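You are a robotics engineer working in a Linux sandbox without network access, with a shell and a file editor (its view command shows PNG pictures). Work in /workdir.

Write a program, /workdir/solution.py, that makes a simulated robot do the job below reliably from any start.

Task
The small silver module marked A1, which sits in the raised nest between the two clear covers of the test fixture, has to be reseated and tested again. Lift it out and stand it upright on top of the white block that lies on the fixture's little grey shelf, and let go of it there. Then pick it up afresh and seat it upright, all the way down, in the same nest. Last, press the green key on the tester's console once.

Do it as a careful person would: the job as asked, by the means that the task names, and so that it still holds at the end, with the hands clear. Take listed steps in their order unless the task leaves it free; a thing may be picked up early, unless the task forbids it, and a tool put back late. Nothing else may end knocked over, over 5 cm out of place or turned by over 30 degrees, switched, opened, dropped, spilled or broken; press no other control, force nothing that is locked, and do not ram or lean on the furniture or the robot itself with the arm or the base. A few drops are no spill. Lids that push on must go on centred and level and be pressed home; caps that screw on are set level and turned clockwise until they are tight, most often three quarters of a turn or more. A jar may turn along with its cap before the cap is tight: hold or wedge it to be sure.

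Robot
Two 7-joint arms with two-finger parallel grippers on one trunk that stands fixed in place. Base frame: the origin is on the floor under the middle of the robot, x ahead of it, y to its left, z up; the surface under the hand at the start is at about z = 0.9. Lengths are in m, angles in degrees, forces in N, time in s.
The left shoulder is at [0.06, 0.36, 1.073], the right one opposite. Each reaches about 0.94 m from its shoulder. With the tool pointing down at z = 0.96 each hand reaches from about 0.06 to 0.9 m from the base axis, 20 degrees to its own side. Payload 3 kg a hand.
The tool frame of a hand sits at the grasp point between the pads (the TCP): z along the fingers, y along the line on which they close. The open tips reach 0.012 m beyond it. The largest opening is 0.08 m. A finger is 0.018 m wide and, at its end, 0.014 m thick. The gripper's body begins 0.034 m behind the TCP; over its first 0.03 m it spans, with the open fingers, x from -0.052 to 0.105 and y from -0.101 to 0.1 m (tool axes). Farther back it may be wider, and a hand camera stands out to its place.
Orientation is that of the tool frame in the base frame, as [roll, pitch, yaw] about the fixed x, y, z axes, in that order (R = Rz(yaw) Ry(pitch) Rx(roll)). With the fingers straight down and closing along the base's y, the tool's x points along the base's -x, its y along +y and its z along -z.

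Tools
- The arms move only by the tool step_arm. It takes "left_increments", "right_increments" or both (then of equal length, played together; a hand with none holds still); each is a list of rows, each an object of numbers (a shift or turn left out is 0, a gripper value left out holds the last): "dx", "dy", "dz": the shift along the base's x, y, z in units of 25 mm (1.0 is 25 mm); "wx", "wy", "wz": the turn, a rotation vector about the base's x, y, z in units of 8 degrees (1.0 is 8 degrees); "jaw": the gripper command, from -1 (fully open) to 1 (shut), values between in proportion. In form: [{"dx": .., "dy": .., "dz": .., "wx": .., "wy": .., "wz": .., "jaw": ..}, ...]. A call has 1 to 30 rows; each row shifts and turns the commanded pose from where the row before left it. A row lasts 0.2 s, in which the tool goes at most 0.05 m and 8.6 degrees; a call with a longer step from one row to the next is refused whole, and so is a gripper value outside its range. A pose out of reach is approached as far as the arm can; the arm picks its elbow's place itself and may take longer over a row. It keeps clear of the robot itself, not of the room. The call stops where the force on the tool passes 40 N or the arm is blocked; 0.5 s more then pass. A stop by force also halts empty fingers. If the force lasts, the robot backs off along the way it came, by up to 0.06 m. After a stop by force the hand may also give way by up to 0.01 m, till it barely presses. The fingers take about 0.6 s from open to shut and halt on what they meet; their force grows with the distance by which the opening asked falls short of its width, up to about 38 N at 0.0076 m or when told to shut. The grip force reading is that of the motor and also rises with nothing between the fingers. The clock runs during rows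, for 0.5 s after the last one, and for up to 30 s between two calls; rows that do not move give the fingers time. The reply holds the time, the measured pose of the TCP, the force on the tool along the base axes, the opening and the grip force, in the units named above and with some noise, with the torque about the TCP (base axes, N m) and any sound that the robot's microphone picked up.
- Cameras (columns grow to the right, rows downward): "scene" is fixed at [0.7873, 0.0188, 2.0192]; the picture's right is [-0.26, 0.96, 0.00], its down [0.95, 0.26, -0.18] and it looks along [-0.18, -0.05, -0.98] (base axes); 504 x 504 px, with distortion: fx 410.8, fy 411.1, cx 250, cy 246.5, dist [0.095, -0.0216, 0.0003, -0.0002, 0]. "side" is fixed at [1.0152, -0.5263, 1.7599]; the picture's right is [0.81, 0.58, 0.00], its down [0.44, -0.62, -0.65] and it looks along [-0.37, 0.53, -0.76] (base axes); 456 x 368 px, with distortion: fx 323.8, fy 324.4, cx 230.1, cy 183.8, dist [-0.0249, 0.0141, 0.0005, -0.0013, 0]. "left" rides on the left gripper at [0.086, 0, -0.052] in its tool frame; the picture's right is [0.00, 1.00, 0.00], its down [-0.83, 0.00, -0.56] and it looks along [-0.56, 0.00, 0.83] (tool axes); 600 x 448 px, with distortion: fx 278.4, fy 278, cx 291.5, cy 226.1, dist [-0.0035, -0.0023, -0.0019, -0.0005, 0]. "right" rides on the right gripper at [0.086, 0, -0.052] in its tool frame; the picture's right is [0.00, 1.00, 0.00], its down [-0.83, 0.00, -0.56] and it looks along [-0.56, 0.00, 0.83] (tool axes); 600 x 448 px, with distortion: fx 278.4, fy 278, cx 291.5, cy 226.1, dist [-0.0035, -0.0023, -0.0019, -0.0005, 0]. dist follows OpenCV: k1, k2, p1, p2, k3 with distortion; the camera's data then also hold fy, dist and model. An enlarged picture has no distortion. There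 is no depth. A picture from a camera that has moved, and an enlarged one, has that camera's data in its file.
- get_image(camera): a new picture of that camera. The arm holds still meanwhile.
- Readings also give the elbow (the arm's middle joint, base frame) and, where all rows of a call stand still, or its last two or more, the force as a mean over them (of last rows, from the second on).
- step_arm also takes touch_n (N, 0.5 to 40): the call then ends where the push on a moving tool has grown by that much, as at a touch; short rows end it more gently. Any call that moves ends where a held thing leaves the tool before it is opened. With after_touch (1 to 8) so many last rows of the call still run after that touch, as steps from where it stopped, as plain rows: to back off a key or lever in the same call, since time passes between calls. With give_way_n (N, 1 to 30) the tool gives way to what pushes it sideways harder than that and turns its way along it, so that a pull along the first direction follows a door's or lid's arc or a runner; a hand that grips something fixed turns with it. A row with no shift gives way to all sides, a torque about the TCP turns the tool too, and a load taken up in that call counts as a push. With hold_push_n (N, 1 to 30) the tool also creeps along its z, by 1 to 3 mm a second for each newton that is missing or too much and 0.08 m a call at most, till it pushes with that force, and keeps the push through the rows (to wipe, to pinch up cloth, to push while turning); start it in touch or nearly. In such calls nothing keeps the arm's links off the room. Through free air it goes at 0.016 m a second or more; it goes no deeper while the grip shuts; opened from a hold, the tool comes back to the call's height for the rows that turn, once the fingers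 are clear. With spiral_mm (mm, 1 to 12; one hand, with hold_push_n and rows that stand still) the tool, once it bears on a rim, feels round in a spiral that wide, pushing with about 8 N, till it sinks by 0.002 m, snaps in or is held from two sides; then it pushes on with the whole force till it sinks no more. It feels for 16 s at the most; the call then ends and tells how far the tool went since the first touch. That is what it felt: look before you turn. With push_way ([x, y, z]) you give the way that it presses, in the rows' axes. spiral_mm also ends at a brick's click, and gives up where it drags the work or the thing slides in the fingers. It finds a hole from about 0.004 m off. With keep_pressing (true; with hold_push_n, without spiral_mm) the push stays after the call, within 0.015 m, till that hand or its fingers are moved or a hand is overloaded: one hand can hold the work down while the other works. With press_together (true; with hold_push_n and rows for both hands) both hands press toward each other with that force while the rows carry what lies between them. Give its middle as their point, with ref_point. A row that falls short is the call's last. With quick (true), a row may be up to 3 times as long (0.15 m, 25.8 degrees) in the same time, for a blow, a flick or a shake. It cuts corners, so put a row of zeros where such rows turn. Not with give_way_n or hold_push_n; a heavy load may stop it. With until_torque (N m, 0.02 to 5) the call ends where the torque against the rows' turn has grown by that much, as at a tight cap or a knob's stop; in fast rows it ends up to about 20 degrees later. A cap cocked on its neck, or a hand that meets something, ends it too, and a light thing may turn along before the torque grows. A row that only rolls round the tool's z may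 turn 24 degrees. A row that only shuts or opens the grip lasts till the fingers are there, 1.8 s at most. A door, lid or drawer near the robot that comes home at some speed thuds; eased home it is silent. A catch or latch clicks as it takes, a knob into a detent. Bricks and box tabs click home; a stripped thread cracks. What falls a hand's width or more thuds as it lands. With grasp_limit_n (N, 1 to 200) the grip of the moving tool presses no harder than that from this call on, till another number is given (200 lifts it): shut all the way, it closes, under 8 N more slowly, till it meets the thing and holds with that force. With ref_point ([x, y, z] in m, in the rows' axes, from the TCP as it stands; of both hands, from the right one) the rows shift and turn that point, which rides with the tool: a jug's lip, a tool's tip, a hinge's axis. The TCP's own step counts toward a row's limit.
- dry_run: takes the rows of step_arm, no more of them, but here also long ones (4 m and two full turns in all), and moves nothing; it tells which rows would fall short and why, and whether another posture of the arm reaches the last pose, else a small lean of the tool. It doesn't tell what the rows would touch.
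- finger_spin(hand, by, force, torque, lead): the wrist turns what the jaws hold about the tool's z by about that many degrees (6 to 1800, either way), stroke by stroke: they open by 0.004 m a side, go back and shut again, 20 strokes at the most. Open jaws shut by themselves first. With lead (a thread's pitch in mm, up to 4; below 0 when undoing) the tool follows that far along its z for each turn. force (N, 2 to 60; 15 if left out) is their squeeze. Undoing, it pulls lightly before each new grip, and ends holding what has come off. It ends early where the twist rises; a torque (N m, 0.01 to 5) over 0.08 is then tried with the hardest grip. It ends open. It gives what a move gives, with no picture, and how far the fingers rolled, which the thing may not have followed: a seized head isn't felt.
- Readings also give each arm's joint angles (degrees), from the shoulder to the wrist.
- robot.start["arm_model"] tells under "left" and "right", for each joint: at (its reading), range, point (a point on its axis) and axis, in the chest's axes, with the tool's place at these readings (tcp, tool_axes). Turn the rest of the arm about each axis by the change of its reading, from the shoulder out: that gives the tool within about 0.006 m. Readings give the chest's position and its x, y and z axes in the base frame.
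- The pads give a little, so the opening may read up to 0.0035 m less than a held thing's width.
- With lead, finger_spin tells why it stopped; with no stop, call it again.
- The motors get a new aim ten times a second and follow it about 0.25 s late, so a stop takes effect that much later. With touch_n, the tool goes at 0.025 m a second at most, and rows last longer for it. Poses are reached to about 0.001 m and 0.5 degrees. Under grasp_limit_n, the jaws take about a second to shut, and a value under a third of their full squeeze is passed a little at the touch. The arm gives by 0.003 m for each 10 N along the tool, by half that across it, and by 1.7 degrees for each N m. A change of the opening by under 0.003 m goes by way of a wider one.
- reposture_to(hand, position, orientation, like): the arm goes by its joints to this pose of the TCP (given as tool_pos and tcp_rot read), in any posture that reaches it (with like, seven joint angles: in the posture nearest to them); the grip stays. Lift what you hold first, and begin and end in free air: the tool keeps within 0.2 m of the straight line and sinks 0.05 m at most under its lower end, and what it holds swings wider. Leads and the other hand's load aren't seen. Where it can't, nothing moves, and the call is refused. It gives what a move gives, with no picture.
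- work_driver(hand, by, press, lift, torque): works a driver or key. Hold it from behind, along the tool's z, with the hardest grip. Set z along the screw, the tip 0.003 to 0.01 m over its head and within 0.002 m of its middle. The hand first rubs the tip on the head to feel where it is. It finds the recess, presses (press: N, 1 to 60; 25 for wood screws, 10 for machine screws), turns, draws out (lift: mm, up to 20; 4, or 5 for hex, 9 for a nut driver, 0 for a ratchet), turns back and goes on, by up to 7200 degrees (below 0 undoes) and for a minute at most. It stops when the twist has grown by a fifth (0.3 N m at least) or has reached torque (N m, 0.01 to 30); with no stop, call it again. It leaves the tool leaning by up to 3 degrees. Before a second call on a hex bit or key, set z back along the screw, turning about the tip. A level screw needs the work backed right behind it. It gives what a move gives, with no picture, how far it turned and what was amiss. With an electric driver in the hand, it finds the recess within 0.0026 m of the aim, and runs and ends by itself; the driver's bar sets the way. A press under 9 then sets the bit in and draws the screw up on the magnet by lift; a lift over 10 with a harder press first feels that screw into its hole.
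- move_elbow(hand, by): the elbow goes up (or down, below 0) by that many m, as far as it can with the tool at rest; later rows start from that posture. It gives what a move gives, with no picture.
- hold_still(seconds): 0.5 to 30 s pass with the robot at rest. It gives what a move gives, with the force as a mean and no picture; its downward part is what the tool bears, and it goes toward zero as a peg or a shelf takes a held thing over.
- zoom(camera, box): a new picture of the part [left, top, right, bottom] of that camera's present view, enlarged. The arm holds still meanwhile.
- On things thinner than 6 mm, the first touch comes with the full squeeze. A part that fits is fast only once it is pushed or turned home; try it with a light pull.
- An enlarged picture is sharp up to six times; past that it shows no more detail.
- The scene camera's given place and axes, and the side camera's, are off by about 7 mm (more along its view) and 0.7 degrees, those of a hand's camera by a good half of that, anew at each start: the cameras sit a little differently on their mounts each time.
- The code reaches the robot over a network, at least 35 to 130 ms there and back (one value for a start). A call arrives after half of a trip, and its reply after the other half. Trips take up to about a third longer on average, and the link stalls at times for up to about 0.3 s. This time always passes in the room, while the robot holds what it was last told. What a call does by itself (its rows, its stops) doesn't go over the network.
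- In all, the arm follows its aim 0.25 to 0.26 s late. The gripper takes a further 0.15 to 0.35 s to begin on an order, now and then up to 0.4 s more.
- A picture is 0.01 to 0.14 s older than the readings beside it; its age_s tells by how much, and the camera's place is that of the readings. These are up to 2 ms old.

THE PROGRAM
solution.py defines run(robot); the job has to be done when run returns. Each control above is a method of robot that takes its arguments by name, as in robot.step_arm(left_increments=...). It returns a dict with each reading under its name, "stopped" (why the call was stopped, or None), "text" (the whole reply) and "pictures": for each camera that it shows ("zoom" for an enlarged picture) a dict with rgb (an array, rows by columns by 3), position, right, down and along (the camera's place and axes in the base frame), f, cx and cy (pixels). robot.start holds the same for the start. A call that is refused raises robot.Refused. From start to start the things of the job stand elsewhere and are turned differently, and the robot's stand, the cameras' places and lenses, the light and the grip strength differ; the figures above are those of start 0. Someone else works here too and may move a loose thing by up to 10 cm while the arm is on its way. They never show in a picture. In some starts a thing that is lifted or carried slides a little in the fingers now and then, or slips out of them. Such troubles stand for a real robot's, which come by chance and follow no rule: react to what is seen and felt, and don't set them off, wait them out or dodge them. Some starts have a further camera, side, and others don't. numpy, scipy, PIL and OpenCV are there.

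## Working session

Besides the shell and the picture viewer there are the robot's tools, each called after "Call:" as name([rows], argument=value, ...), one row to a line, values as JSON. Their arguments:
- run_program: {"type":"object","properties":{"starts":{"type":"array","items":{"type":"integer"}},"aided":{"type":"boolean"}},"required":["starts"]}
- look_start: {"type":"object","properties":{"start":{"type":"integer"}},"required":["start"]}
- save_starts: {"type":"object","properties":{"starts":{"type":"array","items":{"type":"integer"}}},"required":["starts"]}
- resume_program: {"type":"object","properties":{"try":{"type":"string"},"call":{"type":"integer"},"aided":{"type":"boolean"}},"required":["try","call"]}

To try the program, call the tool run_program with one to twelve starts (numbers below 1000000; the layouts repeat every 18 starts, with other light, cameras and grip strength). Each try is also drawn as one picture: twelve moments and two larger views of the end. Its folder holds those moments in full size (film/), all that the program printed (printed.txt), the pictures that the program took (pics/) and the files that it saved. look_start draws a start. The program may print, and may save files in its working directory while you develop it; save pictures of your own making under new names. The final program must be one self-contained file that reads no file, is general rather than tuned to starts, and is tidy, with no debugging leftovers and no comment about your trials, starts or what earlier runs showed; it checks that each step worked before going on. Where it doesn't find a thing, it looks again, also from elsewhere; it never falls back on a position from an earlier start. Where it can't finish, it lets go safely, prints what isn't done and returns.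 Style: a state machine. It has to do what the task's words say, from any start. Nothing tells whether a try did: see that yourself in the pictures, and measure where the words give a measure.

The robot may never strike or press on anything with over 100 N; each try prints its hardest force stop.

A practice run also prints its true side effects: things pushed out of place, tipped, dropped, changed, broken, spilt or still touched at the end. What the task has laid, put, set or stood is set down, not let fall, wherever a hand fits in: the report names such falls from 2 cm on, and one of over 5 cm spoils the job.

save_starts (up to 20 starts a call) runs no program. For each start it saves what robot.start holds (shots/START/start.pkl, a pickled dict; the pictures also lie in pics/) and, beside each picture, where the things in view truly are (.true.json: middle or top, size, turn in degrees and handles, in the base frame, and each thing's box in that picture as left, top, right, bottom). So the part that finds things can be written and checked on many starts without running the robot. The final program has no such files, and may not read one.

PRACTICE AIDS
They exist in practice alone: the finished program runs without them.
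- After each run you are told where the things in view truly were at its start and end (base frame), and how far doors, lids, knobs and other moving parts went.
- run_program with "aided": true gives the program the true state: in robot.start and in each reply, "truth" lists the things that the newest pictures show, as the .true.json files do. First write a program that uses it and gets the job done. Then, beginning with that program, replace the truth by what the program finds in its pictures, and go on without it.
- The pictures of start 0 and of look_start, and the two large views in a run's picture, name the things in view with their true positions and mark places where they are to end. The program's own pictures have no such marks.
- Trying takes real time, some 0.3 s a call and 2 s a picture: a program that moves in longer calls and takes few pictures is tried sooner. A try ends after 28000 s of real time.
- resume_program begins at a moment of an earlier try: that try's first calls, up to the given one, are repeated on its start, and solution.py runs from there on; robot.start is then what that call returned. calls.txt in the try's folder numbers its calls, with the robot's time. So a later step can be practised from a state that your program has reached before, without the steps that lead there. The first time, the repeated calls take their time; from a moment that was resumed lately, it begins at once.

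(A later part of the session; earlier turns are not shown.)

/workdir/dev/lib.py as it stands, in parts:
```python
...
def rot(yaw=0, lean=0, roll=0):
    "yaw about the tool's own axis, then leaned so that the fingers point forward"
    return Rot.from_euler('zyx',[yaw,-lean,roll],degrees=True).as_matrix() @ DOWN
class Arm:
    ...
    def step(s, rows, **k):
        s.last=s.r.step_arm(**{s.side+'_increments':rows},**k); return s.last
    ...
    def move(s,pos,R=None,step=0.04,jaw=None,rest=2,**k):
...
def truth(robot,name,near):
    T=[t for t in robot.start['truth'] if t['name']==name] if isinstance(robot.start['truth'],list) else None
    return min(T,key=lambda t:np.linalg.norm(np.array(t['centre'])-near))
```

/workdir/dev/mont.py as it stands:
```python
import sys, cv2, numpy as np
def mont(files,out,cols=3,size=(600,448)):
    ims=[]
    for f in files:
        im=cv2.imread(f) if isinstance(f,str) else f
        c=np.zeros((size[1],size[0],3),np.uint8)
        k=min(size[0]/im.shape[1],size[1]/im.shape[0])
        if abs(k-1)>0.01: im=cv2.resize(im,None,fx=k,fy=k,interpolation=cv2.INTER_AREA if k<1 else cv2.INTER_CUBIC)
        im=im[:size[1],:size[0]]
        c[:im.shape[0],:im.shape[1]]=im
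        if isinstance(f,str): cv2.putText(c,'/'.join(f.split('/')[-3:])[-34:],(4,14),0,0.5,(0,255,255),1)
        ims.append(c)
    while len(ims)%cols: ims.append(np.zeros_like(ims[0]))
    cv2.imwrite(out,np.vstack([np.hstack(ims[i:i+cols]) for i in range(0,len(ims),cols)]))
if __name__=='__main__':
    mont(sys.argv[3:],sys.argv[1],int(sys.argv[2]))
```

```bash
cd /workdir; sed -n 2,32p runs/004_start5/printed.txt | cut -c1-190; head -c 400 runs/004_start5/printed.txt; python3 dev/mont.py pics/m1.png 3 runs/004_start5/v_{c,dz,ez,fz,h,hz,iz,kz,lz}.png
```

```text
move t 3.6 [ 0.68 -0.3   1.15] err [-1.4 -0.3  0.6] [-0.   0.2  0.1] None F [0.4, 0.9, -0.5] T [0.03, -0.06, 0.02] op 0.0801 0.1 [6.0, 4.9, -0.2, 103.2, -1.1, 62.2, -83.9]
move t 7.2 [ 0.868 -0.329  1.076] err [-1.2 -0.5 -0.2] [-0.1 -0.   0.2] None F [0.1, -0.3, -0.4] T [0.04, -0.01, -0.02] op 0.0448 0.0 [-3.6, 41.5, 9.6, 62.1, -8.2, 59.9, -174.5]
move t 9.0 [ 0.892  -0.329   1.0085] err [-0.2  0.9  0.1] [-0.1 -0.   0.2] None F [-0.7, 1.5, 0.1] T [0.03, -0.01, -0.03] op 0.0448 0.1 [-2.8, 50.8, 9.2, 56.0, -9.3, 56.8, -174.3]
   settle [-0.2 -0.2  0.1] cmd off [ 0.2 -0.9 -0.1] [0.2, -1.3, -0.3]
   settle [ 0.7 -0.5  0.2] cmd off [ 0.4 -0.7 -0.2] [0.1, -0.4, 0.1]
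   settle [-0.3 -0.5 -0.8] cmd off [-0.3 -0.2 -0.4] [0.3, -0.4, -0.5]
   settle [0.1 0.9 0.7] cmd off [-0.   0.3  0.4] [-0.2, -0.5, -1.1]
move t 16.4 [ 0.892  -0.329   0.9685] err [-0.3  0.4  0.2] [-0.1 -0.1  0.2] None F [1.0, -0.4, 0.0] T [-0.01, -0.01, -0.03] op 0.0448 0.1 [-3.1, 52.3, 9.2, 59.2, -9.8, 52.1, -173.9]
   settle [0.4 0.2 0. ] cmd off [ 0.3 -0.4 -0.2] [-0.1, -0.9, -0.6]
   settle [ 0.4 -0.8  0.1] cmd off [-0.1 -0.6 -0.2] [-0.3, -0.2, 1.1]
   settle [-1.3  0.5  0.1] cmd off [-0.5  0.2 -0.3] [-0.3, 0.6, -0.3]
   settle [-0.2  0.3 -0.1] cmd off [ 0.8 -0.3 -0.4] [-0.1, -0.8, 0.5]
jaw t 23.8 [ 0.8928 -0.3293  0.9681] err [-1.   0.6  0.4] [-0.1 -0.1  0.2] None F [-0.4, 1.0, -0.5] T [0.0, -0.03, 0.04] op 0.0244 40.2 [-3.2, 52.3, 9.3, 59.2, -9.8, 52.1, -173.9]
still t 24.9 [ 0.8928 -0.3293  0.9681] err [-1.   0.6  0.4] [-0.1 -0.1  0.2] None F [-0.3, 0.4, 0.0] T [0.06, 0.03, 0.02] op 0.0244 40.2 [-3.2, 52.3, 9.3, 59.2, -9.8, 52.1, -173.9]
move t 26.8 [ 0.8928 -0.3293  0.9721] err [0.1 0.3 0. ] [-0.1 -0.   0.2] None F [-0.3, -0.5, -1.5] T [-0.03, -0.02, 0.01] op 0.0244 40.0 [-3.1, 52.5, 9.3, 58.3, -9.8, 52.8, -174.0]
move t 28.2 [ 0.8928 -0.3293  0.9761] err [ 0.2  0.1 -0.1] [-0.1 -0.1  0.2] None F [0.0, -1.0, -0.1] T [0.02, 0.01, -0.01] op 0.0244 40.7 [-3.2, 52.3, 9.3, 58.0, -9.8, 53.2, -174.0]
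move t 29.6 [ 0.8928 -0.3293  0.9801] err [0.2 0.  0. ] [-0.1 -0.1  0.2] None F [-0.7, -0.1, -0.8] T [0.0, 0.01, 0.0] op 0.0244 40.0 [-3.2, 52.2, 9.4, 57.7, -9.8, 53.7, -174.0]
move t 31.5 [ 0.892  -0.329   1.0135] err [ 0.6 -0.4  0.4] [-0.1 -0.   0.2] None F [0.3, -0.1, -1.2] T [0.0, 0.0, 0.0] op 0.0244 39.8 [-3.1, 51.0, 9.8, 54.9, -9.6, 57.7, -174.3]
still t 32.6 [ 0.892  -0.329   1.0135] err [ 0.6 -0.3  0.4] [-0.1 -0.   0.2] None F [0.6, 0.6, -0.5] T [0.01, 0.02, -0.01] op 0.0244 40.3 [-3.1, 51.0, 9.8, 54.9, -9.6, 57.7, -174.3]
move t 35.8 [ 0.692  -0.171   1.0155] err [ 0.2 -1.1  1.2] [-0.1 -0.1  0.2] None F [-0.4, 0.2, -0.1] T [-0.03, 0.0, 0.02] op 0.0243 39.9 [6.9, 15.3, 10.9, 112.0, -12.9, 37.3, -154.0]
   settle [-0.1  0.6  0.3] cmd off [-0.2  1.1 -1.2] [-0.6, -0.1, -1.3]
   settle [0.  0.6 0.4] cmd off [-0.1  0.5 -1.5] [0.3, 0.0, 0.3]
   settle [ 0.   0.4 -1. ] cmd off [-0.1 -0.1 -1.9] [0.2, -0.1, 0.0]
   settle [ 0.5 -0.1 -0.7] cmd off [-0.1 -0.5 -0.9] [0.4, -0.3, 0.4]
move t 43.1 [ 0.6919 -0.1715  0.9896] err [0.4 0.8 8.4] [-0.1 -0.1  0.2] stopped in row 7 (right hand): the force on the tool changed by as much as was asked; the commanded pose now lies on 
t: 43.1 ["right joints allow a turn about the tool's z of: [310.0, -60.0]", "stopped in row 7 (right hand): the force on the tool changed by as much as was asked; the commanded pose now lies
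still t 44.3 [ 0.6923 -0.1707  0.998 ] err [ 0.  -0.1  0. ] [0. 0. 0.] None F [0.0, 0.1, 0.3] T [0.0, -0.01, 0.0] op 0.0243 40.0 [7.1, 16.9, 10.6, 112.7, -13.9, 35.0, -153.0]
jaw t 46.3 [ 0.6923 -0.1707  0.998 ] err [ 0.  -0.1  0. ] [0. 0. 0.] None F [0.3, 0.4, -0.2] T [-0.01, -0.01, 0.02] op 0.0453 0.1 [7.1, 16.9, 10.6, 112.7, -13.9, 35.0, -153.0]
move t 48.3 [ 0.6923 -0.1707  1.048 ] err [-0.7 -1.2 -1.3] [0.1 0.  0. ] None F [0.0, -1.2, 0.2] T [0.0, -0.01, -0.01] op 0.0453 0.1 [6.3, 13.1, 11.7, 110.3, -11.7, 41.0, -155.1]
move t 51.0 [ 0.868 -0.329  1.046] err [ 0.7 -0.4 -1.4] [-0.1  0.2 -0.2] None F [-0.4, 0.4, 0.1] T [0.03, -0.04, 0.0] op 0.0453 0.1 [-3.6, 42.7, 9.2, 64.6, -8.5, 56.5, -173.8]
move t 52.8 [ 0.892  -0.329   0.9985] err [-0.1 -0.4 -2.2] [-0.1  0.1 -0.2] None F [0.2, -0.9, -0.8] T [0.01, -0.05, -0.02] op 0.0453 0.0 [-2.8, 51.3, 8.9, 56.8, -9.2, 55.6, -173.9]
[{'name': 'small silver module', 'centre': [0.898, -0.329, 0.96], 'size': [0.032, 0.04, 0.028], 'yaw': 90.0, 'tilt': 0, 'foot_top_z': [0.946, 0.974]}, {'name': 'white setting block', 'centre': [0.698, -0.171, 0.964], 'size': [0.079, 0.05, 0.018], 'yaw': 3.0, 'tilt': 0, 'foot_top_z': [0.955, 0.973]}, {'name': 'green test key', 'centre': [0.842, 0.315, 0.963], 'handles': [[0.842, 0.315, 0.968]], 'mo
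```

View /workdir/pics/m1.png

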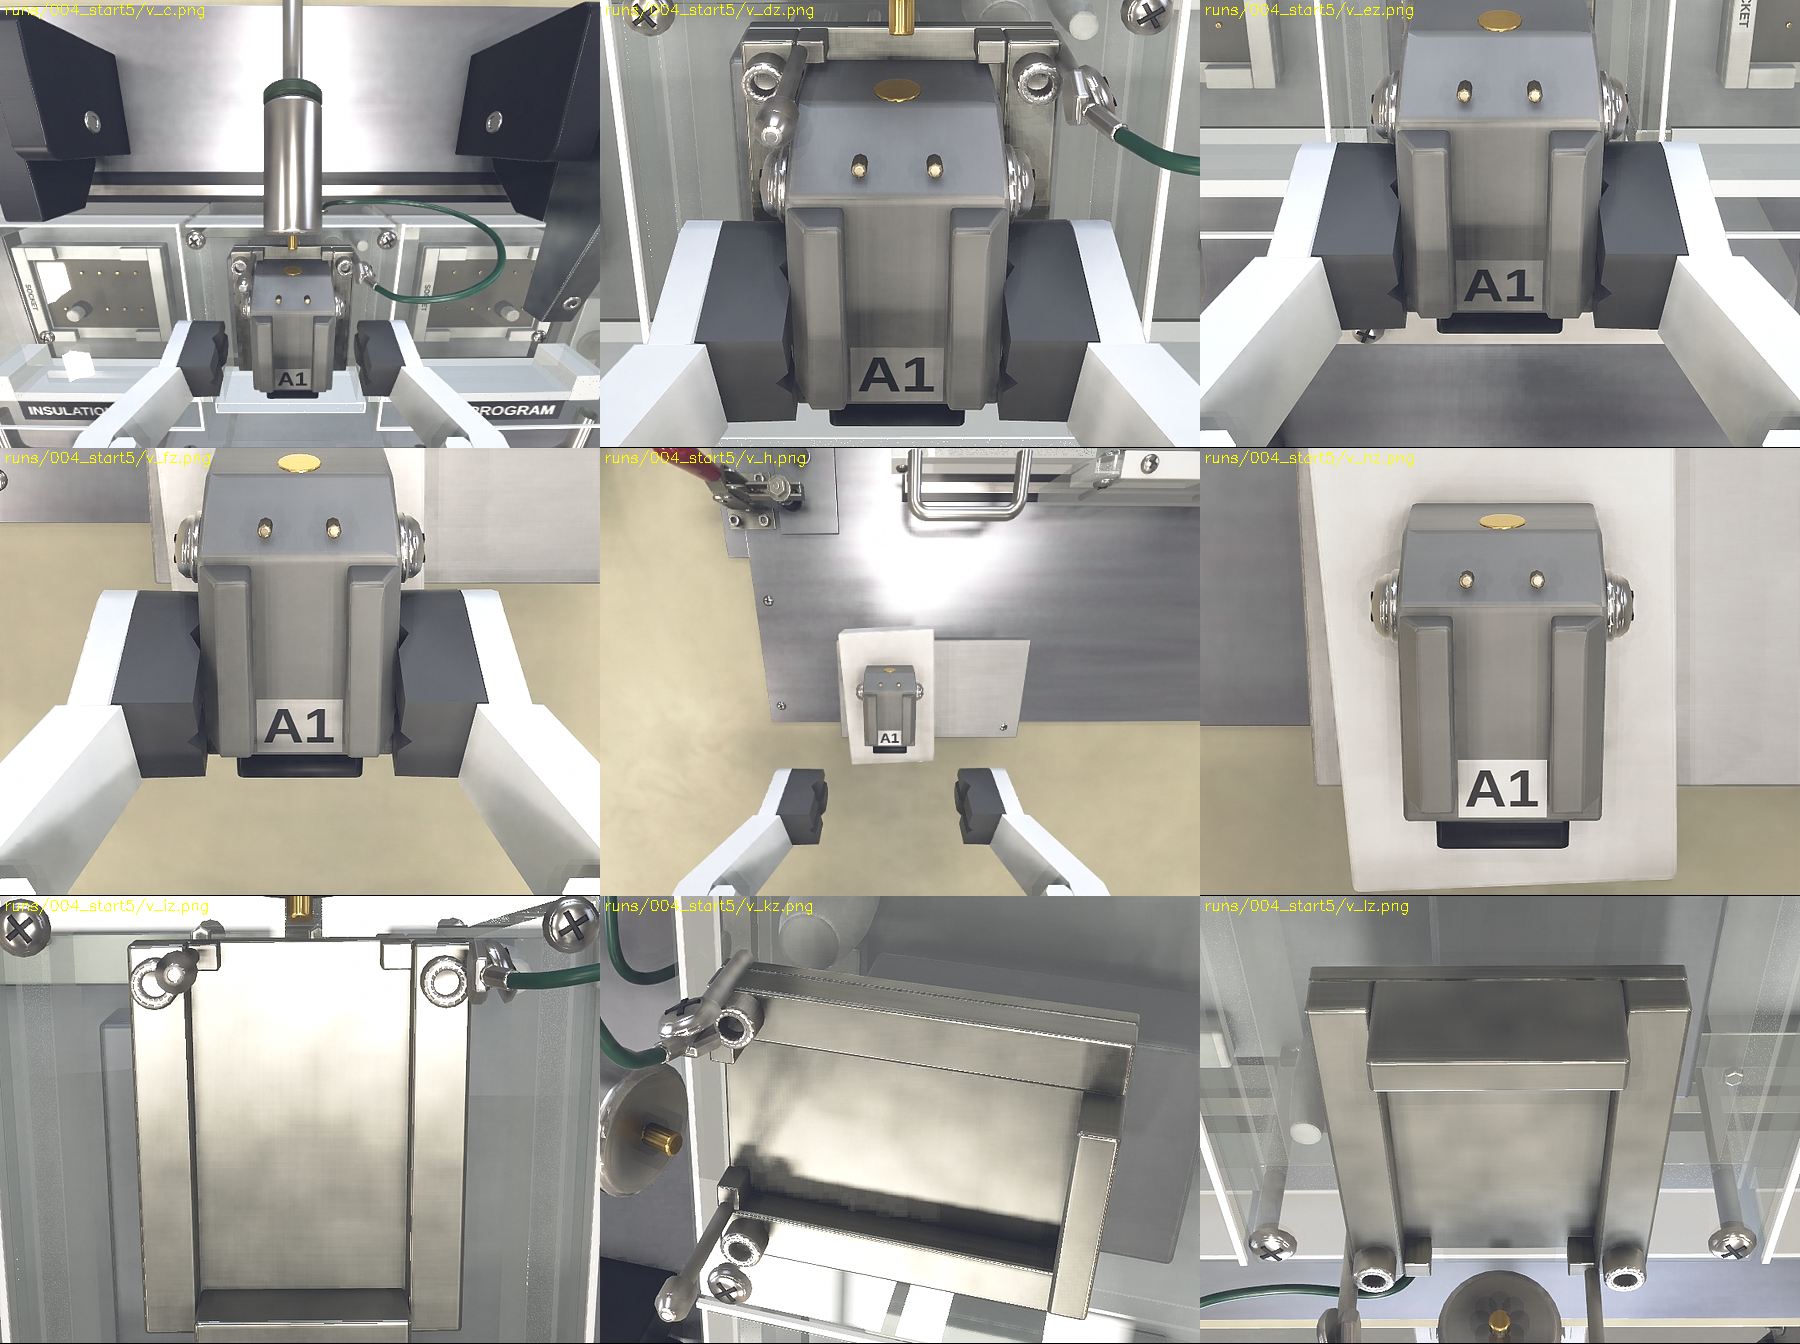

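```bash
cd /workdir; cat > dev/e4.py <<'EOF'
def run(robot):
    R=Arm(robot,'right')
    M=np.array(truth(robot,'small silver module',[0.85,-0.33,0.96])['centre'])-[0,0,0.014]
    G=np.array([-0.006,0,0.0225]); up=np.array([0,0,1.])
    Q=rot(180,17)
    R.move([0.68,-0.3,1.15],rot(90,10))
    R.move(M+G+0.06*up,Q)
    def st(d,n=1,rest=2,**k):
        d=np.array(d,float)/1000
        R.cp=R.cp+d*n
        r=R.step([dict(dx=d[0]/.025,dy=d[1]/.025,dz=d[2]/.025)]*n+[{}]*rest,**k)
        print(d*1000,n,rest,k,'t',r['t'],'err',np.round((R.pos-R.cp)*1000,1),r['right_force'],r['stopped'])
    for i in range(3): st([0,0,0])
    for i in range(8): st([0.2,0,0])
    for i in range(8): st([0,0.2,0])
    for i in range(8): st([0,-0.2,0],rest=0)
    for i in range(6): st([0,0,-1])
    for i in range(4): st([0,0,1],4)
    for i in range(4): st([0,0,-1],4,touch_n=4)
    for i in range(3): st([0,0,-4],1,rest=0)
    for i in range(3): st([0,0,4],1,rest=6)
    for i in range(3): st([0,0,0],rest=6)
    for i in range(6): st([0.05,0,0])
EOF
cat dev/lib.py dev/e4.py > solution.py
```

```text
(no output)
```

Call:
run_program(starts=[5,1], aided=true)

```text
start 5: the program ran to its end; ended at 83 s after 58 calls; force stops 0; side effects: none; picture: runs/005_start5/film.png
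truly, at the start (base frame, m): small silver module middle [0.898, -0.329, 0.96], turned 90.0 degrees; white setting block middle [0.698, -0.171, 0.964], turned 3.0 degrees; green test key middle [0.842, 0.315, 0.963], slid to -0.0 (shut 0.0, open 0.004); right clamp lever middle [0.815, -0.08, 0.957], turned to -0.0 degrees (shut 0.0, open 59.0); right clamp bar middle [0.815, -0.104, 0.917], turned to -1.0 degrees (shut -3.0, open 90.0); small silver module middle [0.681, 0.273, 0.918], turned 89.0 degrees; small silver module middle [0.681, 0.328, 0.918], turned 91.0 degrees; small silver module middle [0.681, 0.218, 0.918], turned 87.0 degrees; small silver module middle [0.681, 0.383, 0.918], turned 93.0 degrees; insulation test cover middle [0.885, -0.226, 0.932], turned to -0.0 degrees (shut 0.0, open 100.0)
truly, at the end (base frame, m): small silver module middle [0.898, -0.329, 0.96], turned 90.0 degrees; white setting block middle [0.698, -0.171, 0.964], turned 3.0 degrees; green test key middle [0.842, 0.315, 0.963], slid to -0.0 (shut 0.0, open 0.004); green earth wire middle [0.932, -0.366, 0.958]; test probe middle [0.975, -0.329, 0.941], slid to -0.0 (shut 0.0, open 0.012); programming cover middle [0.887, -0.432, 0.933], turned to -0.0 degrees (shut 0.0, open 100.0); insulation test cover middle [0.885, -0.226, 0.932], turned to -0.0 degrees (shut 0.0, open 100.0); insulation test pin bed middle [0.885, -0.232, 0.911], slid to -0.0 (shut 0.0, open 0.002); programming pin bed middle [0.885, -0.432, 0.911], slid to -0.0 (shut 0.0, open 0.002); long steel shim middle [0.958, -0.182, 0.903], turned 88.0 degrees; short steel shim middle [0.964, -0.485, 0.903], turned 93.0 degrees; small flanged bush middle [0.845, -0.505, 0.915], turned 90.0 degrees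; white packing strip middle [0.895, -0.525, 0.903], turned 90.0 degrees; left clamp bar middle [0.895, -0.541, 0.916], turned to -1.7 degrees (shut -3.0, open 90.0); steel earthing plate middle [0.87, -0.115, 0.921], turned 90.0 degrees; crumpled tape scrap middle [0.945, -0.533, 0.904], turned 104.0 degrees
truly, parts that move: green test key slides from 0 (shut) to 4 (open) mm: -0 at the start, -0 to -0 on the way, -0 at the end; right clamp lever turns from 0 (shut) to 59 (open) degrees: -0 at the start, -0 to -0 on the way, -0 at the end; right clamp bar turns from -3 (shut) to 90 (open) degrees: -1 at the start, -1 to -1 on the way, -1 at the end; insulation test cover turns from 0 (shut) to 100 (open) degrees: -0 at the start, -0 to -0 on the way, -0 at the end; programming cover turns from 0 (shut) to 100 (open) degrees: -0 at the start, -0 to -0 on the way, -0 at the end; test probe slides from 0 (shut) to 12 (open) mm: -0 at the start, -0 to -0 on the way, -0 at the end; left clamp lever turns from 0 (shut) to 59 (open) degrees: -0 at the start, -0 to -0 on the way, -0 at the end; left clamp bar turns from -3 (shut) to 90 (open) degrees: -1.7 at the start, -1.7 to -1.7 on the way, -1.7 at the end
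.7  0.8  1.1] [-0.1, 0.0, -0.3] None
[ 0.  -0.2  0. ] 1 0 {} t 34.6 err [-1.1  0.1  1.4] [0.6, -0.1, 0.3] None
[ 0.  -0.2  0. ] 1 0 {} t 35.5 err [-1.1  0.3  1.5] [0.3, -0.6, -0.5] None
[ 0.  -0.2  0. ] 1 0 {} t 36.3 err [-1.1  0.5  1.4] [-0.4, 0.2, 0.3] None
[ 0.  -0.2  0. ] 1 0 {} t 37.2 err [-1.1  0.7  1.4] [0.7, 0.2, 0.4] None
[ 0.  -0.2  0. ] 1 0 {} t 38.0 err [-1.1  0.9  1.4] [-0.3, 0.1, 0.4] None
[ 0.  0. -1.] 1 2 {} t 39.3 err [-1.   0.9  1.3] [-0.1, 0.3, 0.2] None
[ 0.  0. -1.] 1 2 {} t 40.5 err [-0.9  0.9  1.5] [0.0, 0.3, 0.6] None
[ 0.  0. -1.] 1 2 {} t 41.8 err [-1.1  0.8  1.1] [0.8, 0.7, -0.4] None
[ 0.  0. -1.] 1 2 {} t 43.1 err [-1.   0.9  1.3] [0.4, -0.7, 0.3] None
[ 0.  0. -1.] 1 2 {} t 44.3 err [-0.9  0.9  0.7] [-0.8, 0.6, 0.2] None
[ 0.  0. -1.] 1 2 {} t 45.6 err [-0.9  1.1  0.7] [0.3, 0.3, 0.4] None
[0. 0. 1.] 4 2 {} t 47.4 err [-0.3 -0.1  0.1] [0.2, -0.2, -0.4] None
[0. 0. 1.] 4 2 {} t 49.3 err [-0.3  0.1  0.9] [-0.5, 0.2, -0.3] None
[0. 0. 1.] 4 2 {} t 51.1 err [-0.2  0.7  1.6] [0.4, 0.1, 0.7] None
[0. 0. 1.] 4 2 {} t 53.0 err [-0.3  0.6  0.8] [0.1, -0.2, 0.6] None
[ 0.  0. -1.] 4 2 {'touch_n': 4} t 54.9 err [-0.9  1.1  1.4] [0.1, -0.3, -1.1] None
[ 0.  0. -1.] 4 2 {'touch_n': 4} t 56.7 err [-0.9  1.2  1.2] [1.4, 0.3, -0.2] None
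[ 0.  0. -1.] 4 2 {'touch_n': 4} t 58.6 err [-0.4 -0.1  1.3] [0.4, -0.2, -0.1] None
[ 0.  0. -1.] 4 2 {'touch_n': 4} t 60.4 err [-0.3  0.1  0.7] [-0.2, -0.3, 0.3] None
[ 0.  0. -4.] 1 0 {} t 61.3 err [-0.8  0.4  1.4] [-0.3, -0.5, -0.3] None
[ 0.  0. -4.] 1 0 {} t 62.2 err [-0.8  0.6  1. ] [-0.2, 0.4, 0.3] None
[ 0.  0. -4.] 1 0 {} t 63.0 err [-0.5  0.6  0.7] [-0.4, 0.3, -0.6] None
[0. 0. 4.] 1 6 {} t 65.1 err [-0.5  0.6  0.2] [0.1, 0.0, 0.9] None
[0. 0. 4.] 1 6 {} t 67.1 err [-0.5  0.3  1.2] [-0.6, -1.0, -0.2] None
[0. 0. 4.] 1 6 {} t 69.2 err [-0.5  0.3  0.9] [0.4, -0.8, -0.5] None
[0. 0. 0.] 1 6 {} t 71.2 err [-0.5  0.3  0.8] [0.6, -0.6, 0.4] None
[0. 0. 0.] 1 6 {} t 73.3 err [-0.5  0.3  0.9] [0.6, 0.1, 0.8] None
[0. 0. 0.] 1 6 {} t 75.3 err [-0.5  0.3  0.9] [0.2, 0.6, -0.4] None
[0.05 0.   0.  ] 1 2 {} t 76.6 err [-0.5  0.3  0.9] [0.8, -0.2, 0.3] None
[0.05 0.   0.  ] 1 2 {} t 77.8 err [-0.6  0.3  0.9] [-0.3, -0.2, 0.4] None
[0.05 0.   0.  ] 1 2 {} t 79.1 err [-0.6  0.3  0.9] [0.5, -0.2, 0.1] None
[0.05 0.   0.  ] 1 2 {} t 80.3 err [0.2 0.3 1. ] [0.2, 0.2, 0.0] None
[0.05 0.   0.  ] 1 2 {} t 81.6 err [0.2 0.3 1. ] [-0.4, 0.7, 0.0] None
[0.05 0.   0.  ] 1 2 {} t 82.8 err [0.1 0.3 1. ] [-0.2, 0.0, -0.8] None

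start 1: the program ran to its end; ended at 79 s after 58 calls; force stops 0; side effects: none; picture: runs/005_start1/film.png
truly, at the start (base frame, m): small silver module middle [0.848, -0.329, 0.96], turned 90.0 degrees; white setting block middle [0.649, -0.179, 0.964], turned 90.0 degrees; green test key middle [0.792, 0.315, 0.963], slid to -0.0 (shut 0.0, open 0.004); small silver module middle [0.605, 0.362, 0.918], turned 93.0 degrees; small silver module middle [0.605, 0.307, 0.918], turned 91.0 degrees; small silver module middle [0.665, 0.307, 0.918], turned 92.0 degrees; small silver module middle [0.605, 0.252, 0.918], turned 89.0 degrees; blue program key middle [0.792, 0.263, 0.963], slid to -0.0 (shut 0.0, open 0.004); small silver module middle [0.665, 0.252, 0.918], turned 90.0 degrees; black module tray middle [0.635, 0.279, 0.906], turned 90.0 degrees; small silver module middle [0.605, 0.197, 0.918], turned 87.0 degrees; green circuit board middle [0.606, 0.46, 0.91], turned 93.0 degrees; yellow insulation key middle [0.792, 0.211, 0.963], slid to -0.0 (shut 0.0, open 0.004); small silver module middle [0.665, 0.197, 0.918], turned 88.0 degrees; main switch middle [0.858, 0.308, 0.965], turned to 90.0 degrees (shut 0.0, open 90.0); white reset key middle [0.792, 0.159, 0.963], slid to -0.0 (shut 0.0, open 0.004)
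truly, at the end (base frame, m): small silver module middle [0.848, -0.329, 0.96], turned 90.0 degrees; white setting block middle [0.649, -0.179, 0.964], turned 90.0 degrees; green test key middle [0.792, 0.315, 0.963], slid to -0.0 (shut 0.0, open 0.004); green earth wire middle [0.882, -0.366, 0.958]; test probe middle [0.925, -0.329, 0.941], slid to -0.0 (shut 0.0, open 0.012); insulation test cover middle [0.835, -0.226, 0.932], turned to -0.0 degrees (shut 0.0, open 100.0); programming cover middle [0.837, -0.432, 0.933], turned to -0.0 degrees (shut 0.0, open 100.0); insulation test pin bed middle [0.835, -0.232, 0.911], slid to -0.0 (shut 0.0, open 0.002); programming pin bed middle [0.835, -0.432, 0.911], slid to -0.0 (shut 0.0, open 0.002); long steel shim middle [0.908, -0.182, 0.903], turned 88.0 degrees; short steel shim middle [0.914, -0.485, 0.903], turned 93.0 degrees; small flanged bush middle [0.795, -0.505, 0.915], turned 90.0 degrees; white packing strip middle [0.845, -0.525, 0.903], turned 90.0 degrees; left clamp bar middle [0.845, -0.541, 0.916], turned to -1.7 degrees (shut -3.0, open 90.0); steel earthing plate middle [0.82, -0.115, 0.921], turned 90.0 degrees; crumpled tape scrap middle [0.895, -0.533, 0.904], turned 104.0 degrees
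truly, parts that move: green test key slides from 0 (shut) to 4 (open) mm: -0 at the start, -0 to -0 on the way, -0 at the end; blue program key slides from 0 (shut) to 4 (open) mm: -0 at the start, -0 to -0 on the way, -0 at the end; yellow insulation key slides from 0 (shut) to 4 (open) mm: -0 at the start, -0 to -0 on the way, -0 at the end; main switch turns from 0 (shut) to 90 (open) degrees: 90 at the start, 90 to 90 on the way, 90 at the end; white reset key slides from 0 (shut) to 4 (open) mm: -0 at the start, -0 to -0 on the way, -0 at the end; insulation test cover turns from 0 (shut) to 100 (open) degrees: -0 at the start, -0 to -0 on the way, -0 at the end; programming cover turns from 0 (shut) to 100 (open) degrees: -0 at the start, -0 to -0 on the way, -0 at the end; right clamp lever turns from 0 (shut) to 59 (open) degrees: -0 at the start, -0 to -0 on the way, -0 at the end
 err [1.  0.8 0.5] [0.7, -0.4, 0.4] None
[ 0.  -0.2  0. ] 1 0 {} t 32.2 err [1.  1.  0.5] [0.4, -0.4, -0.2] None
[ 0.  -0.2  0. ] 1 0 {} t 33.0 err [1.1 0.2 0.7] [0.7, -0.4, 0.3] None
[ 0.  -0.2  0. ] 1 0 {} t 33.8 err [1.1 0.4 0.6] [0.1, 0.7, 0.5] None
[ 0.  -0.2  0. ] 1 0 {} t 34.6 err [1.1 0.6 0.7] [0.4, -0.4, -0.3] None
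[ 0.  -0.2  0. ] 1 0 {} t 35.4 err [1.1 0.8 0.6] [-0.4, 0.8, 0.2] None
[ 0.  -0.2  0. ] 1 0 {} t 36.1 err [1.1 1.  0.7] [-0.1, -0.1, 0.6] None
[ 0.  0. -1.] 1 2 {} t 37.3 err [1.2 1.  0.5] [0.4, 0.1, 0.5] None
[ 0.  0. -1.] 1 2 {} t 38.5 err [1.1 1.2 0.6] [-0.5, 0.4, 0.2] None
[ 0.  0. -1.] 1 2 {} t 39.7 err [1.1 0.8 0.4] [0.9, 0.1, -0.2] None
[ 0.  0. -1.] 1 2 {} t 40.9 err [1.2 1.1 0.4] [0.2, 0.3, 1.1] None
[ 0.  0. -1.] 1 2 {} t 42.1 err [1.  1.  0.3] [-0.9, -0.4, -0.9] None
[ 0.  0. -1.] 1 2 {} t 43.3 err [1.1 1.1 0.1] [0.7, 0.4, -0.1] None
[0. 0. 1.] 4 2 {} t 45.0 err [1.3 0.7 0.8] [-0.1, -0.6, -0.4] None
[0. 0. 1.] 4 2 {} t 46.8 err [1.1 0.8 0.3] [0.9, 1.7, 0.3] None
[0. 0. 1.] 4 2 {} t 48.6 err [1.1 0.6 0.1] [0.3, 1.2, -0.5] None
[0. 0. 1.] 4 2 {} t 50.4 err [1.2 0.6 1. ] [0.3, 0.3, 0.6] None
[ 0.  0. -1.] 4 2 {'touch_n': 4} t 52.2 err [1.2 0.8 0.7] [-0.4, 0.5, 0.4] None
[ 0.  0. -1.] 4 2 {'touch_n': 4} t 54.0 err [0.9 0.9 1.1] [-0.3, -0.2, -0.5] None
[ 0.  0. -1.] 4 2 {'touch_n': 4} t 55.8 err [1.2 0.9 0.1] [0.2, 0.9, -0.1] None
[ 0.  0. -1.] 4 2 {'touch_n': 4} t 57.6 err [1.2 0.8 0.5] [0.5, -0.2, -0.2] None
[ 0.  0. -4.] 1 0 {} t 58.4 err [1.3 0.1 0.8] [0.4, 0.6, 0.0] None
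[ 0.  0. -4.] 1 0 {} t 59.1 err [1.2 0.7 0.2] [0.7, 0.1, -0.7] None
[ 0.  0. -4.] 1 0 {} t 59.9 err [1.3 1.  0.6] [0.1, -0.1, -0.8] None
[0. 0. 4.] 1 6 {} t 61.9 err [1.2 0.9 0.6] [-0.3, -0.5, -1.2] None
[0. 0. 4.] 1 6 {} t 63.9 err [1.2 1.  0.9] [-0.1, 0.2, 0.3] None
[0. 0. 4.] 1 6 {} t 65.9 err [ 0.9  0.8 -0.2] [0.6, -0.2, -0.1] None
[0. 0. 0.] 1 6 {} t 67.9 err [ 0.9  0.8 -0.1] [-0.4, 0.0, -0.8] None
[0. 0. 0.] 1 6 {} t 69.9 err [ 0.9  0.8 -0.1] [0.5, -0.6, -0.6] None
[0. 0. 0.] 1 6 {} t 71.8 err [ 0.9  0.8 -0.1] [0.0, 0.0, 0.1] None
[0.05 0.   0.  ] 1 2 {} t 73.0 err [1.3 0.8 1.1] [-0.3, 0.6, -0.3] None
[0.05 0.   0.  ] 1 2 {} t 74.2 err [1.2 0.8 1. ] [0.2, 0.6, -0.1] None
[0.05 0.   0.  ] 1 2 {} t 75.4 err [1.2 0.8 1.1] [1.0, 0.5, -0.1] None
[0.05 0.   0.  ] 1 2 {} t 76.6 err [1.1 0.8 1. ] [-0.6, -0.3, 0.3] None
[0.05 0.   0.  ] 1 2 {} t 77.8 err [1.1 0.8 1.1] [0.7, -0.4, -0.2] None
[0.05 0.   0.  ] 1 2 {} t 79.0 err [1.  0.8 1.1] [-0.7, -0.3, 0.5] None
```

```bash
cd /workdir; ls runs; paste <(cut -c1-75 runs/005*/printed.txt | tail -n +3 | sed 's/  */ /g') <(grep -o "err \[[^]]*\]" runs/006*/printed.txt | tail -n +3)
```

```text
002_start0
003_start0
004_start5
005_start1
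005_start5
[0. 0. 0.] 1 2 {} t 8.4 err [0.9 0.6 0.6] [-0.8, -0.7, -0.1] None	
[0. 0. 0.] 1 2 {} t 9.6 err [0.9 0.6 0.5] [-0.4, -0.3, 0.0] None	
[0. 0. 0.] 1 2 {} t 10.8 err [0.9 0.6 0.5] [0.5, -0.8, -0.5] None	
[0.2 0. 0. ] 1 2 {} t 11.9 err [0.7 0.6 0.5] [-0.3, 0.0, 0.4] None	
[0.2 0. 0. ] 1 2 {} t 13.1 err [1.1 0.6 0.8] [0.9, 0.7, -0.5] None	
[0.2 0. 0. ] 1 2 {} t 14.3 err [0.9 0.6 0.8] [0.6, -1.8, 0.8] None	
[0.2 0. 0. ] 1 2 {} t 15.6 err [1.5 0.6 1.1] [-0.3, 0.1, 0.1] None	
[0.2 0. 0. ] 1 2 {} t 16.8 err [1.5 0.8 0.8] [0.2, -0.4, 0.0] None	
[0.2 0. 0. ] 1 2 {} t 18.0 err [1.3 0.8 0.8] [0.1, -0.1, -0.5] None	
[0.2 0. 0. ] 1 2 {} t 19.2 err [1.1 0.8 0.8] [0.8, 0.1, -0.4] None	
[0.2 0. 0. ] 1 2 {} t 20.4 err [0.9 0.8 0.8] [-0.4, 0.3, 0.1] None	
[0. 0.2 0. ] 1 2 {} t 21.6 err [0.9 0.6 0.8] [0.4, -0.1, 0.5] None	
[0. 0.2 0. ] 1 2 {} t 22.7 err [0.9 0.4 0.8] [-0.4, 0.4, -0.3] None	
[0. 0.2 0. ] 1 2 {} t 23.9 err [1. 0.2 0.8] [-0.2, -0.2, 0.0] None	
[0. 0.2 0. ] 1 2 {} t 25.1 err [0.9 0. 0.8] [0.4, -0.1, 0.2] None	
[0. 0.2 0. ] 1 2 {} t 26.3 err [1.6 1.1 0.7] [0.1, -0.2, -0.2] None	
[0. 0.2 0. ] 1 2 {} t 27.5 err [1. 0.8 0.4] [-0.3, 0.8, 0.1] None	
[0. 0.2 0. ] 1 2 {} t 28.7 err [1. 0.6 0.5] [0.6, 0.1, 0.4] None	
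[0. 0.2 0. ] 1 2 {} t 29.9 err [1. 0.4 0.5] [-0.7, -0.2, 0.9] None	
[ 0. -0.2 0. ] 1 0 {} t 30.7 err [1. 0.6 0.5] [0.0, -0.3, -0.7] None	
[ 0. -0.2 0. ] 1 0 {} t 31.4 err [1. 0.8 0.5] [0.7, -0.4, 0.4] None	
[ 0. -0.2 0. ] 1 0 {} t 32.2 err [1. 1. 0.5] [0.4, -0.4, -0.2] None	
[ 0. -0.2 0. ] 1 0 {} t 33.0 err [1.1 0.2 0.7] [0.7, -0.4, 0.3] None	
[ 0. -0.2 0. ] 1 0 {} t 33.8 err [1.1 0.4 0.6] [0.1, 0.7, 0.5] None	
[ 0. -0.2 0. ] 1 0 {} t 34.6 err [1.1 0.6 0.7] [0.4, -0.4, -0.3] None	
[ 0. -0.2 0. ] 1 0 {} t 35.4 err [1.1 0.8 0.6] [-0.4, 0.8, 0.2] None	
[ 0. -0.2 0. ] 1 0 {} t 36.1 err [1.1 1. 0.7] [-0.1, -0.1, 0.6] None	
[ 0. 0. -1.] 1 2 {} t 37.3 err [1.2 1. 0.5] [0.4, 0.1, 0.5] None	
[ 0. 0. -1.] 1 2 {} t 38.5 err [1.1 1.2 0.6] [-0.5, 0.4, 0.2] None	
[ 0. 0. -1.] 1 2 {} t 39.7 err [1.1 0.8 0.4] [0.9, 0.1, -0.2] None	
[ 0. 0. -1.] 1 2 {} t 40.9 err [1.2 1.1 0.4] [0.2, 0.3, 1.1] None	
[ 0. 0. -1.] 1 2 {} t 42.1 err [1. 1. 0.3] [-0.9, -0.4, -0.9] None	
[ 0. 0. -1.] 1 2 {} t 43.3 err [1.1 1.1 0.1] [0.7, 0.4, -0.1] None	
[0. 0. 1.] 4 2 {} t 45.0 err [1.3 0.7 0.8] [-0.1, -0.6, -0.4] None	
[0. 0. 1.] 4 2 {} t 46.8 err [1.1 0.8 0.3] [0.9, 1.7, 0.3] None	
[0. 0. 1.] 4 2 {} t 48.6 err [1.1 0.6 0.1] [0.3, 1.2, -0.5] None	
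[0. 0. 1.] 4 2 {} t 50.4 err [1.2 0.6 1. ] [0.3, 0.3, 0.6] None	
[ 0. 0. -1.] 4 2 {'touch_n': 4} t 52.2 err [1.2 0.8 0.7] [-0.4, 0.5, 0.4] 	
[ 0. 0. -1.] 4 2 {'touch_n': 4} t 54.0 err [0.9 0.9 1.1] [-0.3, -0.2, -0.5	
[ 0. 0. -1.] 4 2 {'touch_n': 4} t 55.8 err [1.2 0.9 0.1] [0.2, 0.9, -0.1] 	
[ 0. 0. -1.] 4 2 {'touch_n': 4} t 57.6 err [1.2 0.8 0.5] [0.5, -0.2, -0.2]	
[ 0. 0. -4.] 1 0 {} t 58.4 err [1.3 0.1 0.8] [0.4, 0.6, 0.0] None	
[ 0. 0. -4.] 1 0 {} t 59.1 err [1.2 0.7 0.2] [0.7, 0.1, -0.7] None	
[ 0. 0. -4.] 1 0 {} t 59.9 err [1.3 1. 0.6] [0.1, -0.1, -0.8] None	
[0. 0. 4.] 1 6 {} t 61.9 err [1.2 0.9 0.6] [-0.3, -0.5, -1.2] None	
[0. 0. 4.] 1 6 {} t 63.9 err [1.2 1. 0.9] [-0.1, 0.2, 0.3] None	
[0. 0. 4.] 1 6 {} t 65.9 err [ 0.9 0.8 -0.2] [0.6, -0.2, -0.1] None	
[0. 0. 0.] 1 6 {} t 67.9 err [ 0.9 0.8 -0.1] [-0.4, 0.0, -0.8] None	
[0. 0. 0.] 1 6 {} t 69.9 err [ 0.9 0.8 -0.1] [0.5, -0.6, -0.6] None	
[0. 0. 0.] 1 6 {} t 71.8 err [ 0.9 0.8 -0.1] [0.0, 0.0, 0.1] None	
[0.05 0. 0. ] 1 2 {} t 73.0 err [1.3 0.8 1.1] [-0.3, 0.6, -0.3] None	
[0.05 0. 0. ] 1 2 {} t 74.2 err [1.2 0.8 1. ] [0.2, 0.6, -0.1] None	
[0.05 0. 0. ] 1 2 {} t 75.4 err [1.2 0.8 1.1] [1.0, 0.5, -0.1] None	
[0.05 0. 0. ] 1 2 {} t 76.6 err [1.1 0.8 1. ] [-0.6, -0.3, 0.3] None	
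[0.05 0. 0. ] 1 2 {} t 77.8 err [1.1 0.8 1.1] [0.7, -0.4, -0.2] None	
[0.05 0. 0. ] 1 2 {} t 79.0 err [1. 0.8 1.1] [-0.7, -0.3, 0.5] None	
move t 3.6 [ 0.68 -0.3 1.15] err [-1.7 -0.1 0.4] [-0.1 0.2 -0.1] None F	
move t 7.3 [ 0.892 -0.329 1.0285] err [-1.5 0.3 0.4] [-0.2 0.2 -0.2] 	
[0. 0. 0.] 1 2 {} t 8.5 err [-1.6 0.3 0.4] [0.2, -0.2, -0.6] None	
[0. 0. 0.] 1 2 {} t 9.8 err [-1.6 0.3 0.3] [0.0, -0.1, -0.3] None	
[0. 0. 0.] 1 2 {} t 11.1 err [-1.6 0.3 0.3] [0.5, -0.3, -0.5] None	
[0.2 0. 0. ] 1 2 {} t 12.3 err [-0.8 0.3 0.1] [-0.4, 0.1, 0.0] None	
[0.2 0. 0. ] 1 2 {} t 13.6 err [-1.1 0.2 1.4] [-0.4, -0.5, -0.6] None	
[0.2 0. 0. ] 1 2 {} t 14.8 err [-1.4 0.2 1.4] [-0.7, -0.9, 0.4] None	
[0.2 0. 0. ] 1 2 {} t 16.0 err [-0.4 -0.3 1.4] [0.0, 0.6, -0.1] None	
[0.2 0. 0. ] 1 2 {} t 17.3 err [-0.6 -0.3 1.4] [-0.2, -0.2, -0.7] None	
[0.2 0. 0. ] 1 2 {} t 18.6 err [-0.8 -0.3 1.4] [-0.2, 0.1, -0.2] None	
[0.2 0. 0. ] 1 2 {} t 19.8 err [-1. -0.3 1.4] [-0.3, -0.2, 0.0] None	
[0.2 0. 0. ] 1 2 {} t 21.0 err [-1.2 -0.3 1.4] [0.5, -0.5, -0.1] None	
[0. 0.2 0. ] 1 2 {} t 22.3 err [-1.1 0.8 0.3] [-0.1, 0.3, 0.2] None	
[0. 0.2 0. ] 1 2 {} t 23.5 err [-1.1 0.6 0.3] [-0.4, 0.6, -0.3] None	
[0. 0.2 0. ] 1 2 {} t 24.8 err [-1.1 0.4 0.3] [-0.7, 0.5, 0.8] None	
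[0. 0.2 0. ] 1 2 {} t 26.0 err [-0.9 0.1 1.2] [-0.7, 1.1, -0.1] None	
[0. 0.2 0. ] 1 2 {} t 27.3 err [-0.9 -0.1 1.2] [1.1, 0.8, 0.5] None	
[0. 0.2 0. ] 1 2 {} t 28.6 err [-0.7 0.6 1.1] [-0.7, 0.9, 0.9] None	
[0. 0.2 0. ] 1 2 {} t 30.0 err [-0.7 0.4 1.1] [-0.1, -1.2, -0.2] None	
[0. 0.2 0. ] 1 2 {} t 31.2 err [-0.7 0.2 1.1] [-0.2, 0.6, 0.2] None	
[ 0. -0.2 0. ] 1 0 {} t 32.1 err [-0.7 0.4 1.1] [0.0, -0.1, 0.5] None	
[ 0. -0.2 0. ] 1 0 {} t 32.9 err [-0.7 0.6 1.1] [-0.1, -0.9, 0.8] None	
[ 0. -0.2 0. ] 1 0 {} t 33.8 err [-0.7 0.8 1.1] [-0.1, 0.0, -0.3] None	
[ 0. -0.2 0. ] 1 0 {} t 34.6 err [-1.1 0.1 1.4] [0.6, -0.1, 0.3] None	
[ 0. -0.2 0. ] 1 0 {} t 35.5 err [-1.1 0.3 1.5] [0.3, -0.6, -0.5] None	
[ 0. -0.2 0. ] 1 0 {} t 36.3 err [-1.1 0.5 1.4] [-0.4, 0.2, 0.3] None	
[ 0. -0.2 0. ] 1 0 {} t 37.2 err [-1.1 0.7 1.4] [0.7, 0.2, 0.4] None	
[ 0. -0.2 0. ] 1 0 {} t 38.0 err [-1.1 0.9 1.4] [-0.3, 0.1, 0.4] None	
[ 0. 0. -1.] 1 2 {} t 39.3 err [-1. 0.9 1.3] [-0.1, 0.3, 0.2] None	
[ 0. 0. -1.] 1 2 {} t 40.5 err [-0.9 0.9 1.5] [0.0, 0.3, 0.6] None	
[ 0. 0. -1.] 1 2 {} t 41.8 err [-1.1 0.8 1.1] [0.8, 0.7, -0.4] None	
[ 0. 0. -1.] 1 2 {} t 43.1 err [-1. 0.9 1.3] [0.4, -0.7, 0.3] None	
[ 0. 0. -1.] 1 2 {} t 44.3 err [-0.9 0.9 0.7] [-0.8, 0.6, 0.2] None	
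[ 0. 0. -1.] 1 2 {} t 45.6 err [-0.9 1.1 0.7] [0.3, 0.3, 0.4] None	
[0. 0. 1.] 4 2 {} t 47.4 err [-0.3 -0.1 0.1] [0.2, -0.2, -0.4] None	
[0. 0. 1.] 4 2 {} t 49.3 err [-0.3 0.1 0.9] [-0.5, 0.2, -0.3] None	
[0. 0. 1.] 4 2 {} t 51.1 err [-0.2 0.7 1.6] [0.4, 0.1, 0.7] None	
[0. 0. 1.] 4 2 {} t 53.0 err [-0.3 0.6 0.8] [0.1, -0.2, 0.6] None	
[ 0. 0. -1.] 4 2 {'touch_n': 4} t 54.9 err [-0.9 1.1 1.4] [0.1, -0.3, -1	
[ 0. 0. -1.] 4 2 {'touch_n': 4} t 56.7 err [-0.9 1.2 1.2] [1.4, 0.3, -0.	
[ 0. 0. -1.] 4 2 {'touch_n': 4} t 58.6 err [-0.4 -0.1 1.3] [0.4, -0.2, -0	
[ 0. 0. -1.] 4 2 {'touch_n': 4} t 60.4 err [-0.3 0.1 0.7] [-0.2, -0.3, 0	
[ 0. 0. -4.] 1 0 {} t 61.3 err [-0.8 0.4 1.4] [-0.3, -0.5, -0.3] None	
[ 0. 0. -4.] 1 0 {} t 62.2 err [-0.8 0.6 1. ] [-0.2, 0.4, 0.3] None	
[ 0. 0. -4.] 1 0 {} t 63.0 err [-0.5 0.6 0.7] [-0.4, 0.3, -0.6] None	
[0. 0. 4.] 1 6 {} t 65.1 err [-0.5 0.6 0.2] [0.1, 0.0, 0.9] None	
[0. 0. 4.] 1 6 {} t 67.1 err [-0.5 0.3 1.2] [-0.6, -1.0, -0.2] None	
[0. 0. 4.] 1 6 {} t 69.2 err [-0.5 0.3 0.9] [0.4, -0.8, -0.5] None	
[0. 0. 0.] 1 6 {} t 71.2 err [-0.5 0.3 0.8] [0.6, -0.6, 0.4] None	
[0. 0. 0.] 1 6 {} t 73.3 err [-0.5 0.3 0.9] [0.6, 0.1, 0.8] None	
[0. 0. 0.] 1 6 {} t 75.3 err [-0.5 0.3 0.9] [0.2, 0.6, -0.4] None	
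[0.05 0. 0. ] 1 2 {} t 76.6 err [-0.5 0.3 0.9] [0.8, -0.2, 0.3] None	
[0.05 0. 0. ] 1 2 {} t 77.8 err [-0.6 0.3 0.9] [-0.3, -0.2, 0.4] None	
[0.05 0. 0. ] 1 2 {} t 79.1 err [-0.6 0.3 0.9] [0.5, -0.2, 0.1] None	
[0.05 0. 0. ] 1 2 {} t 80.3 err [0.2 0.3 1. ] [0.2, 0.2, 0.0] None	
[0.05 0. 0. ] 1 2 {} t 81.6 err [0.2 0.3 1. ] [-0.4, 0.7, 0.0] None	
[0.05 0. 0. ] 1 2 {} t 82.8 err [0.1 0.3 1. ] [-0.2, 0.0, -0.8] None	grep: runs/006*/printed.txt: No such file or directory
```

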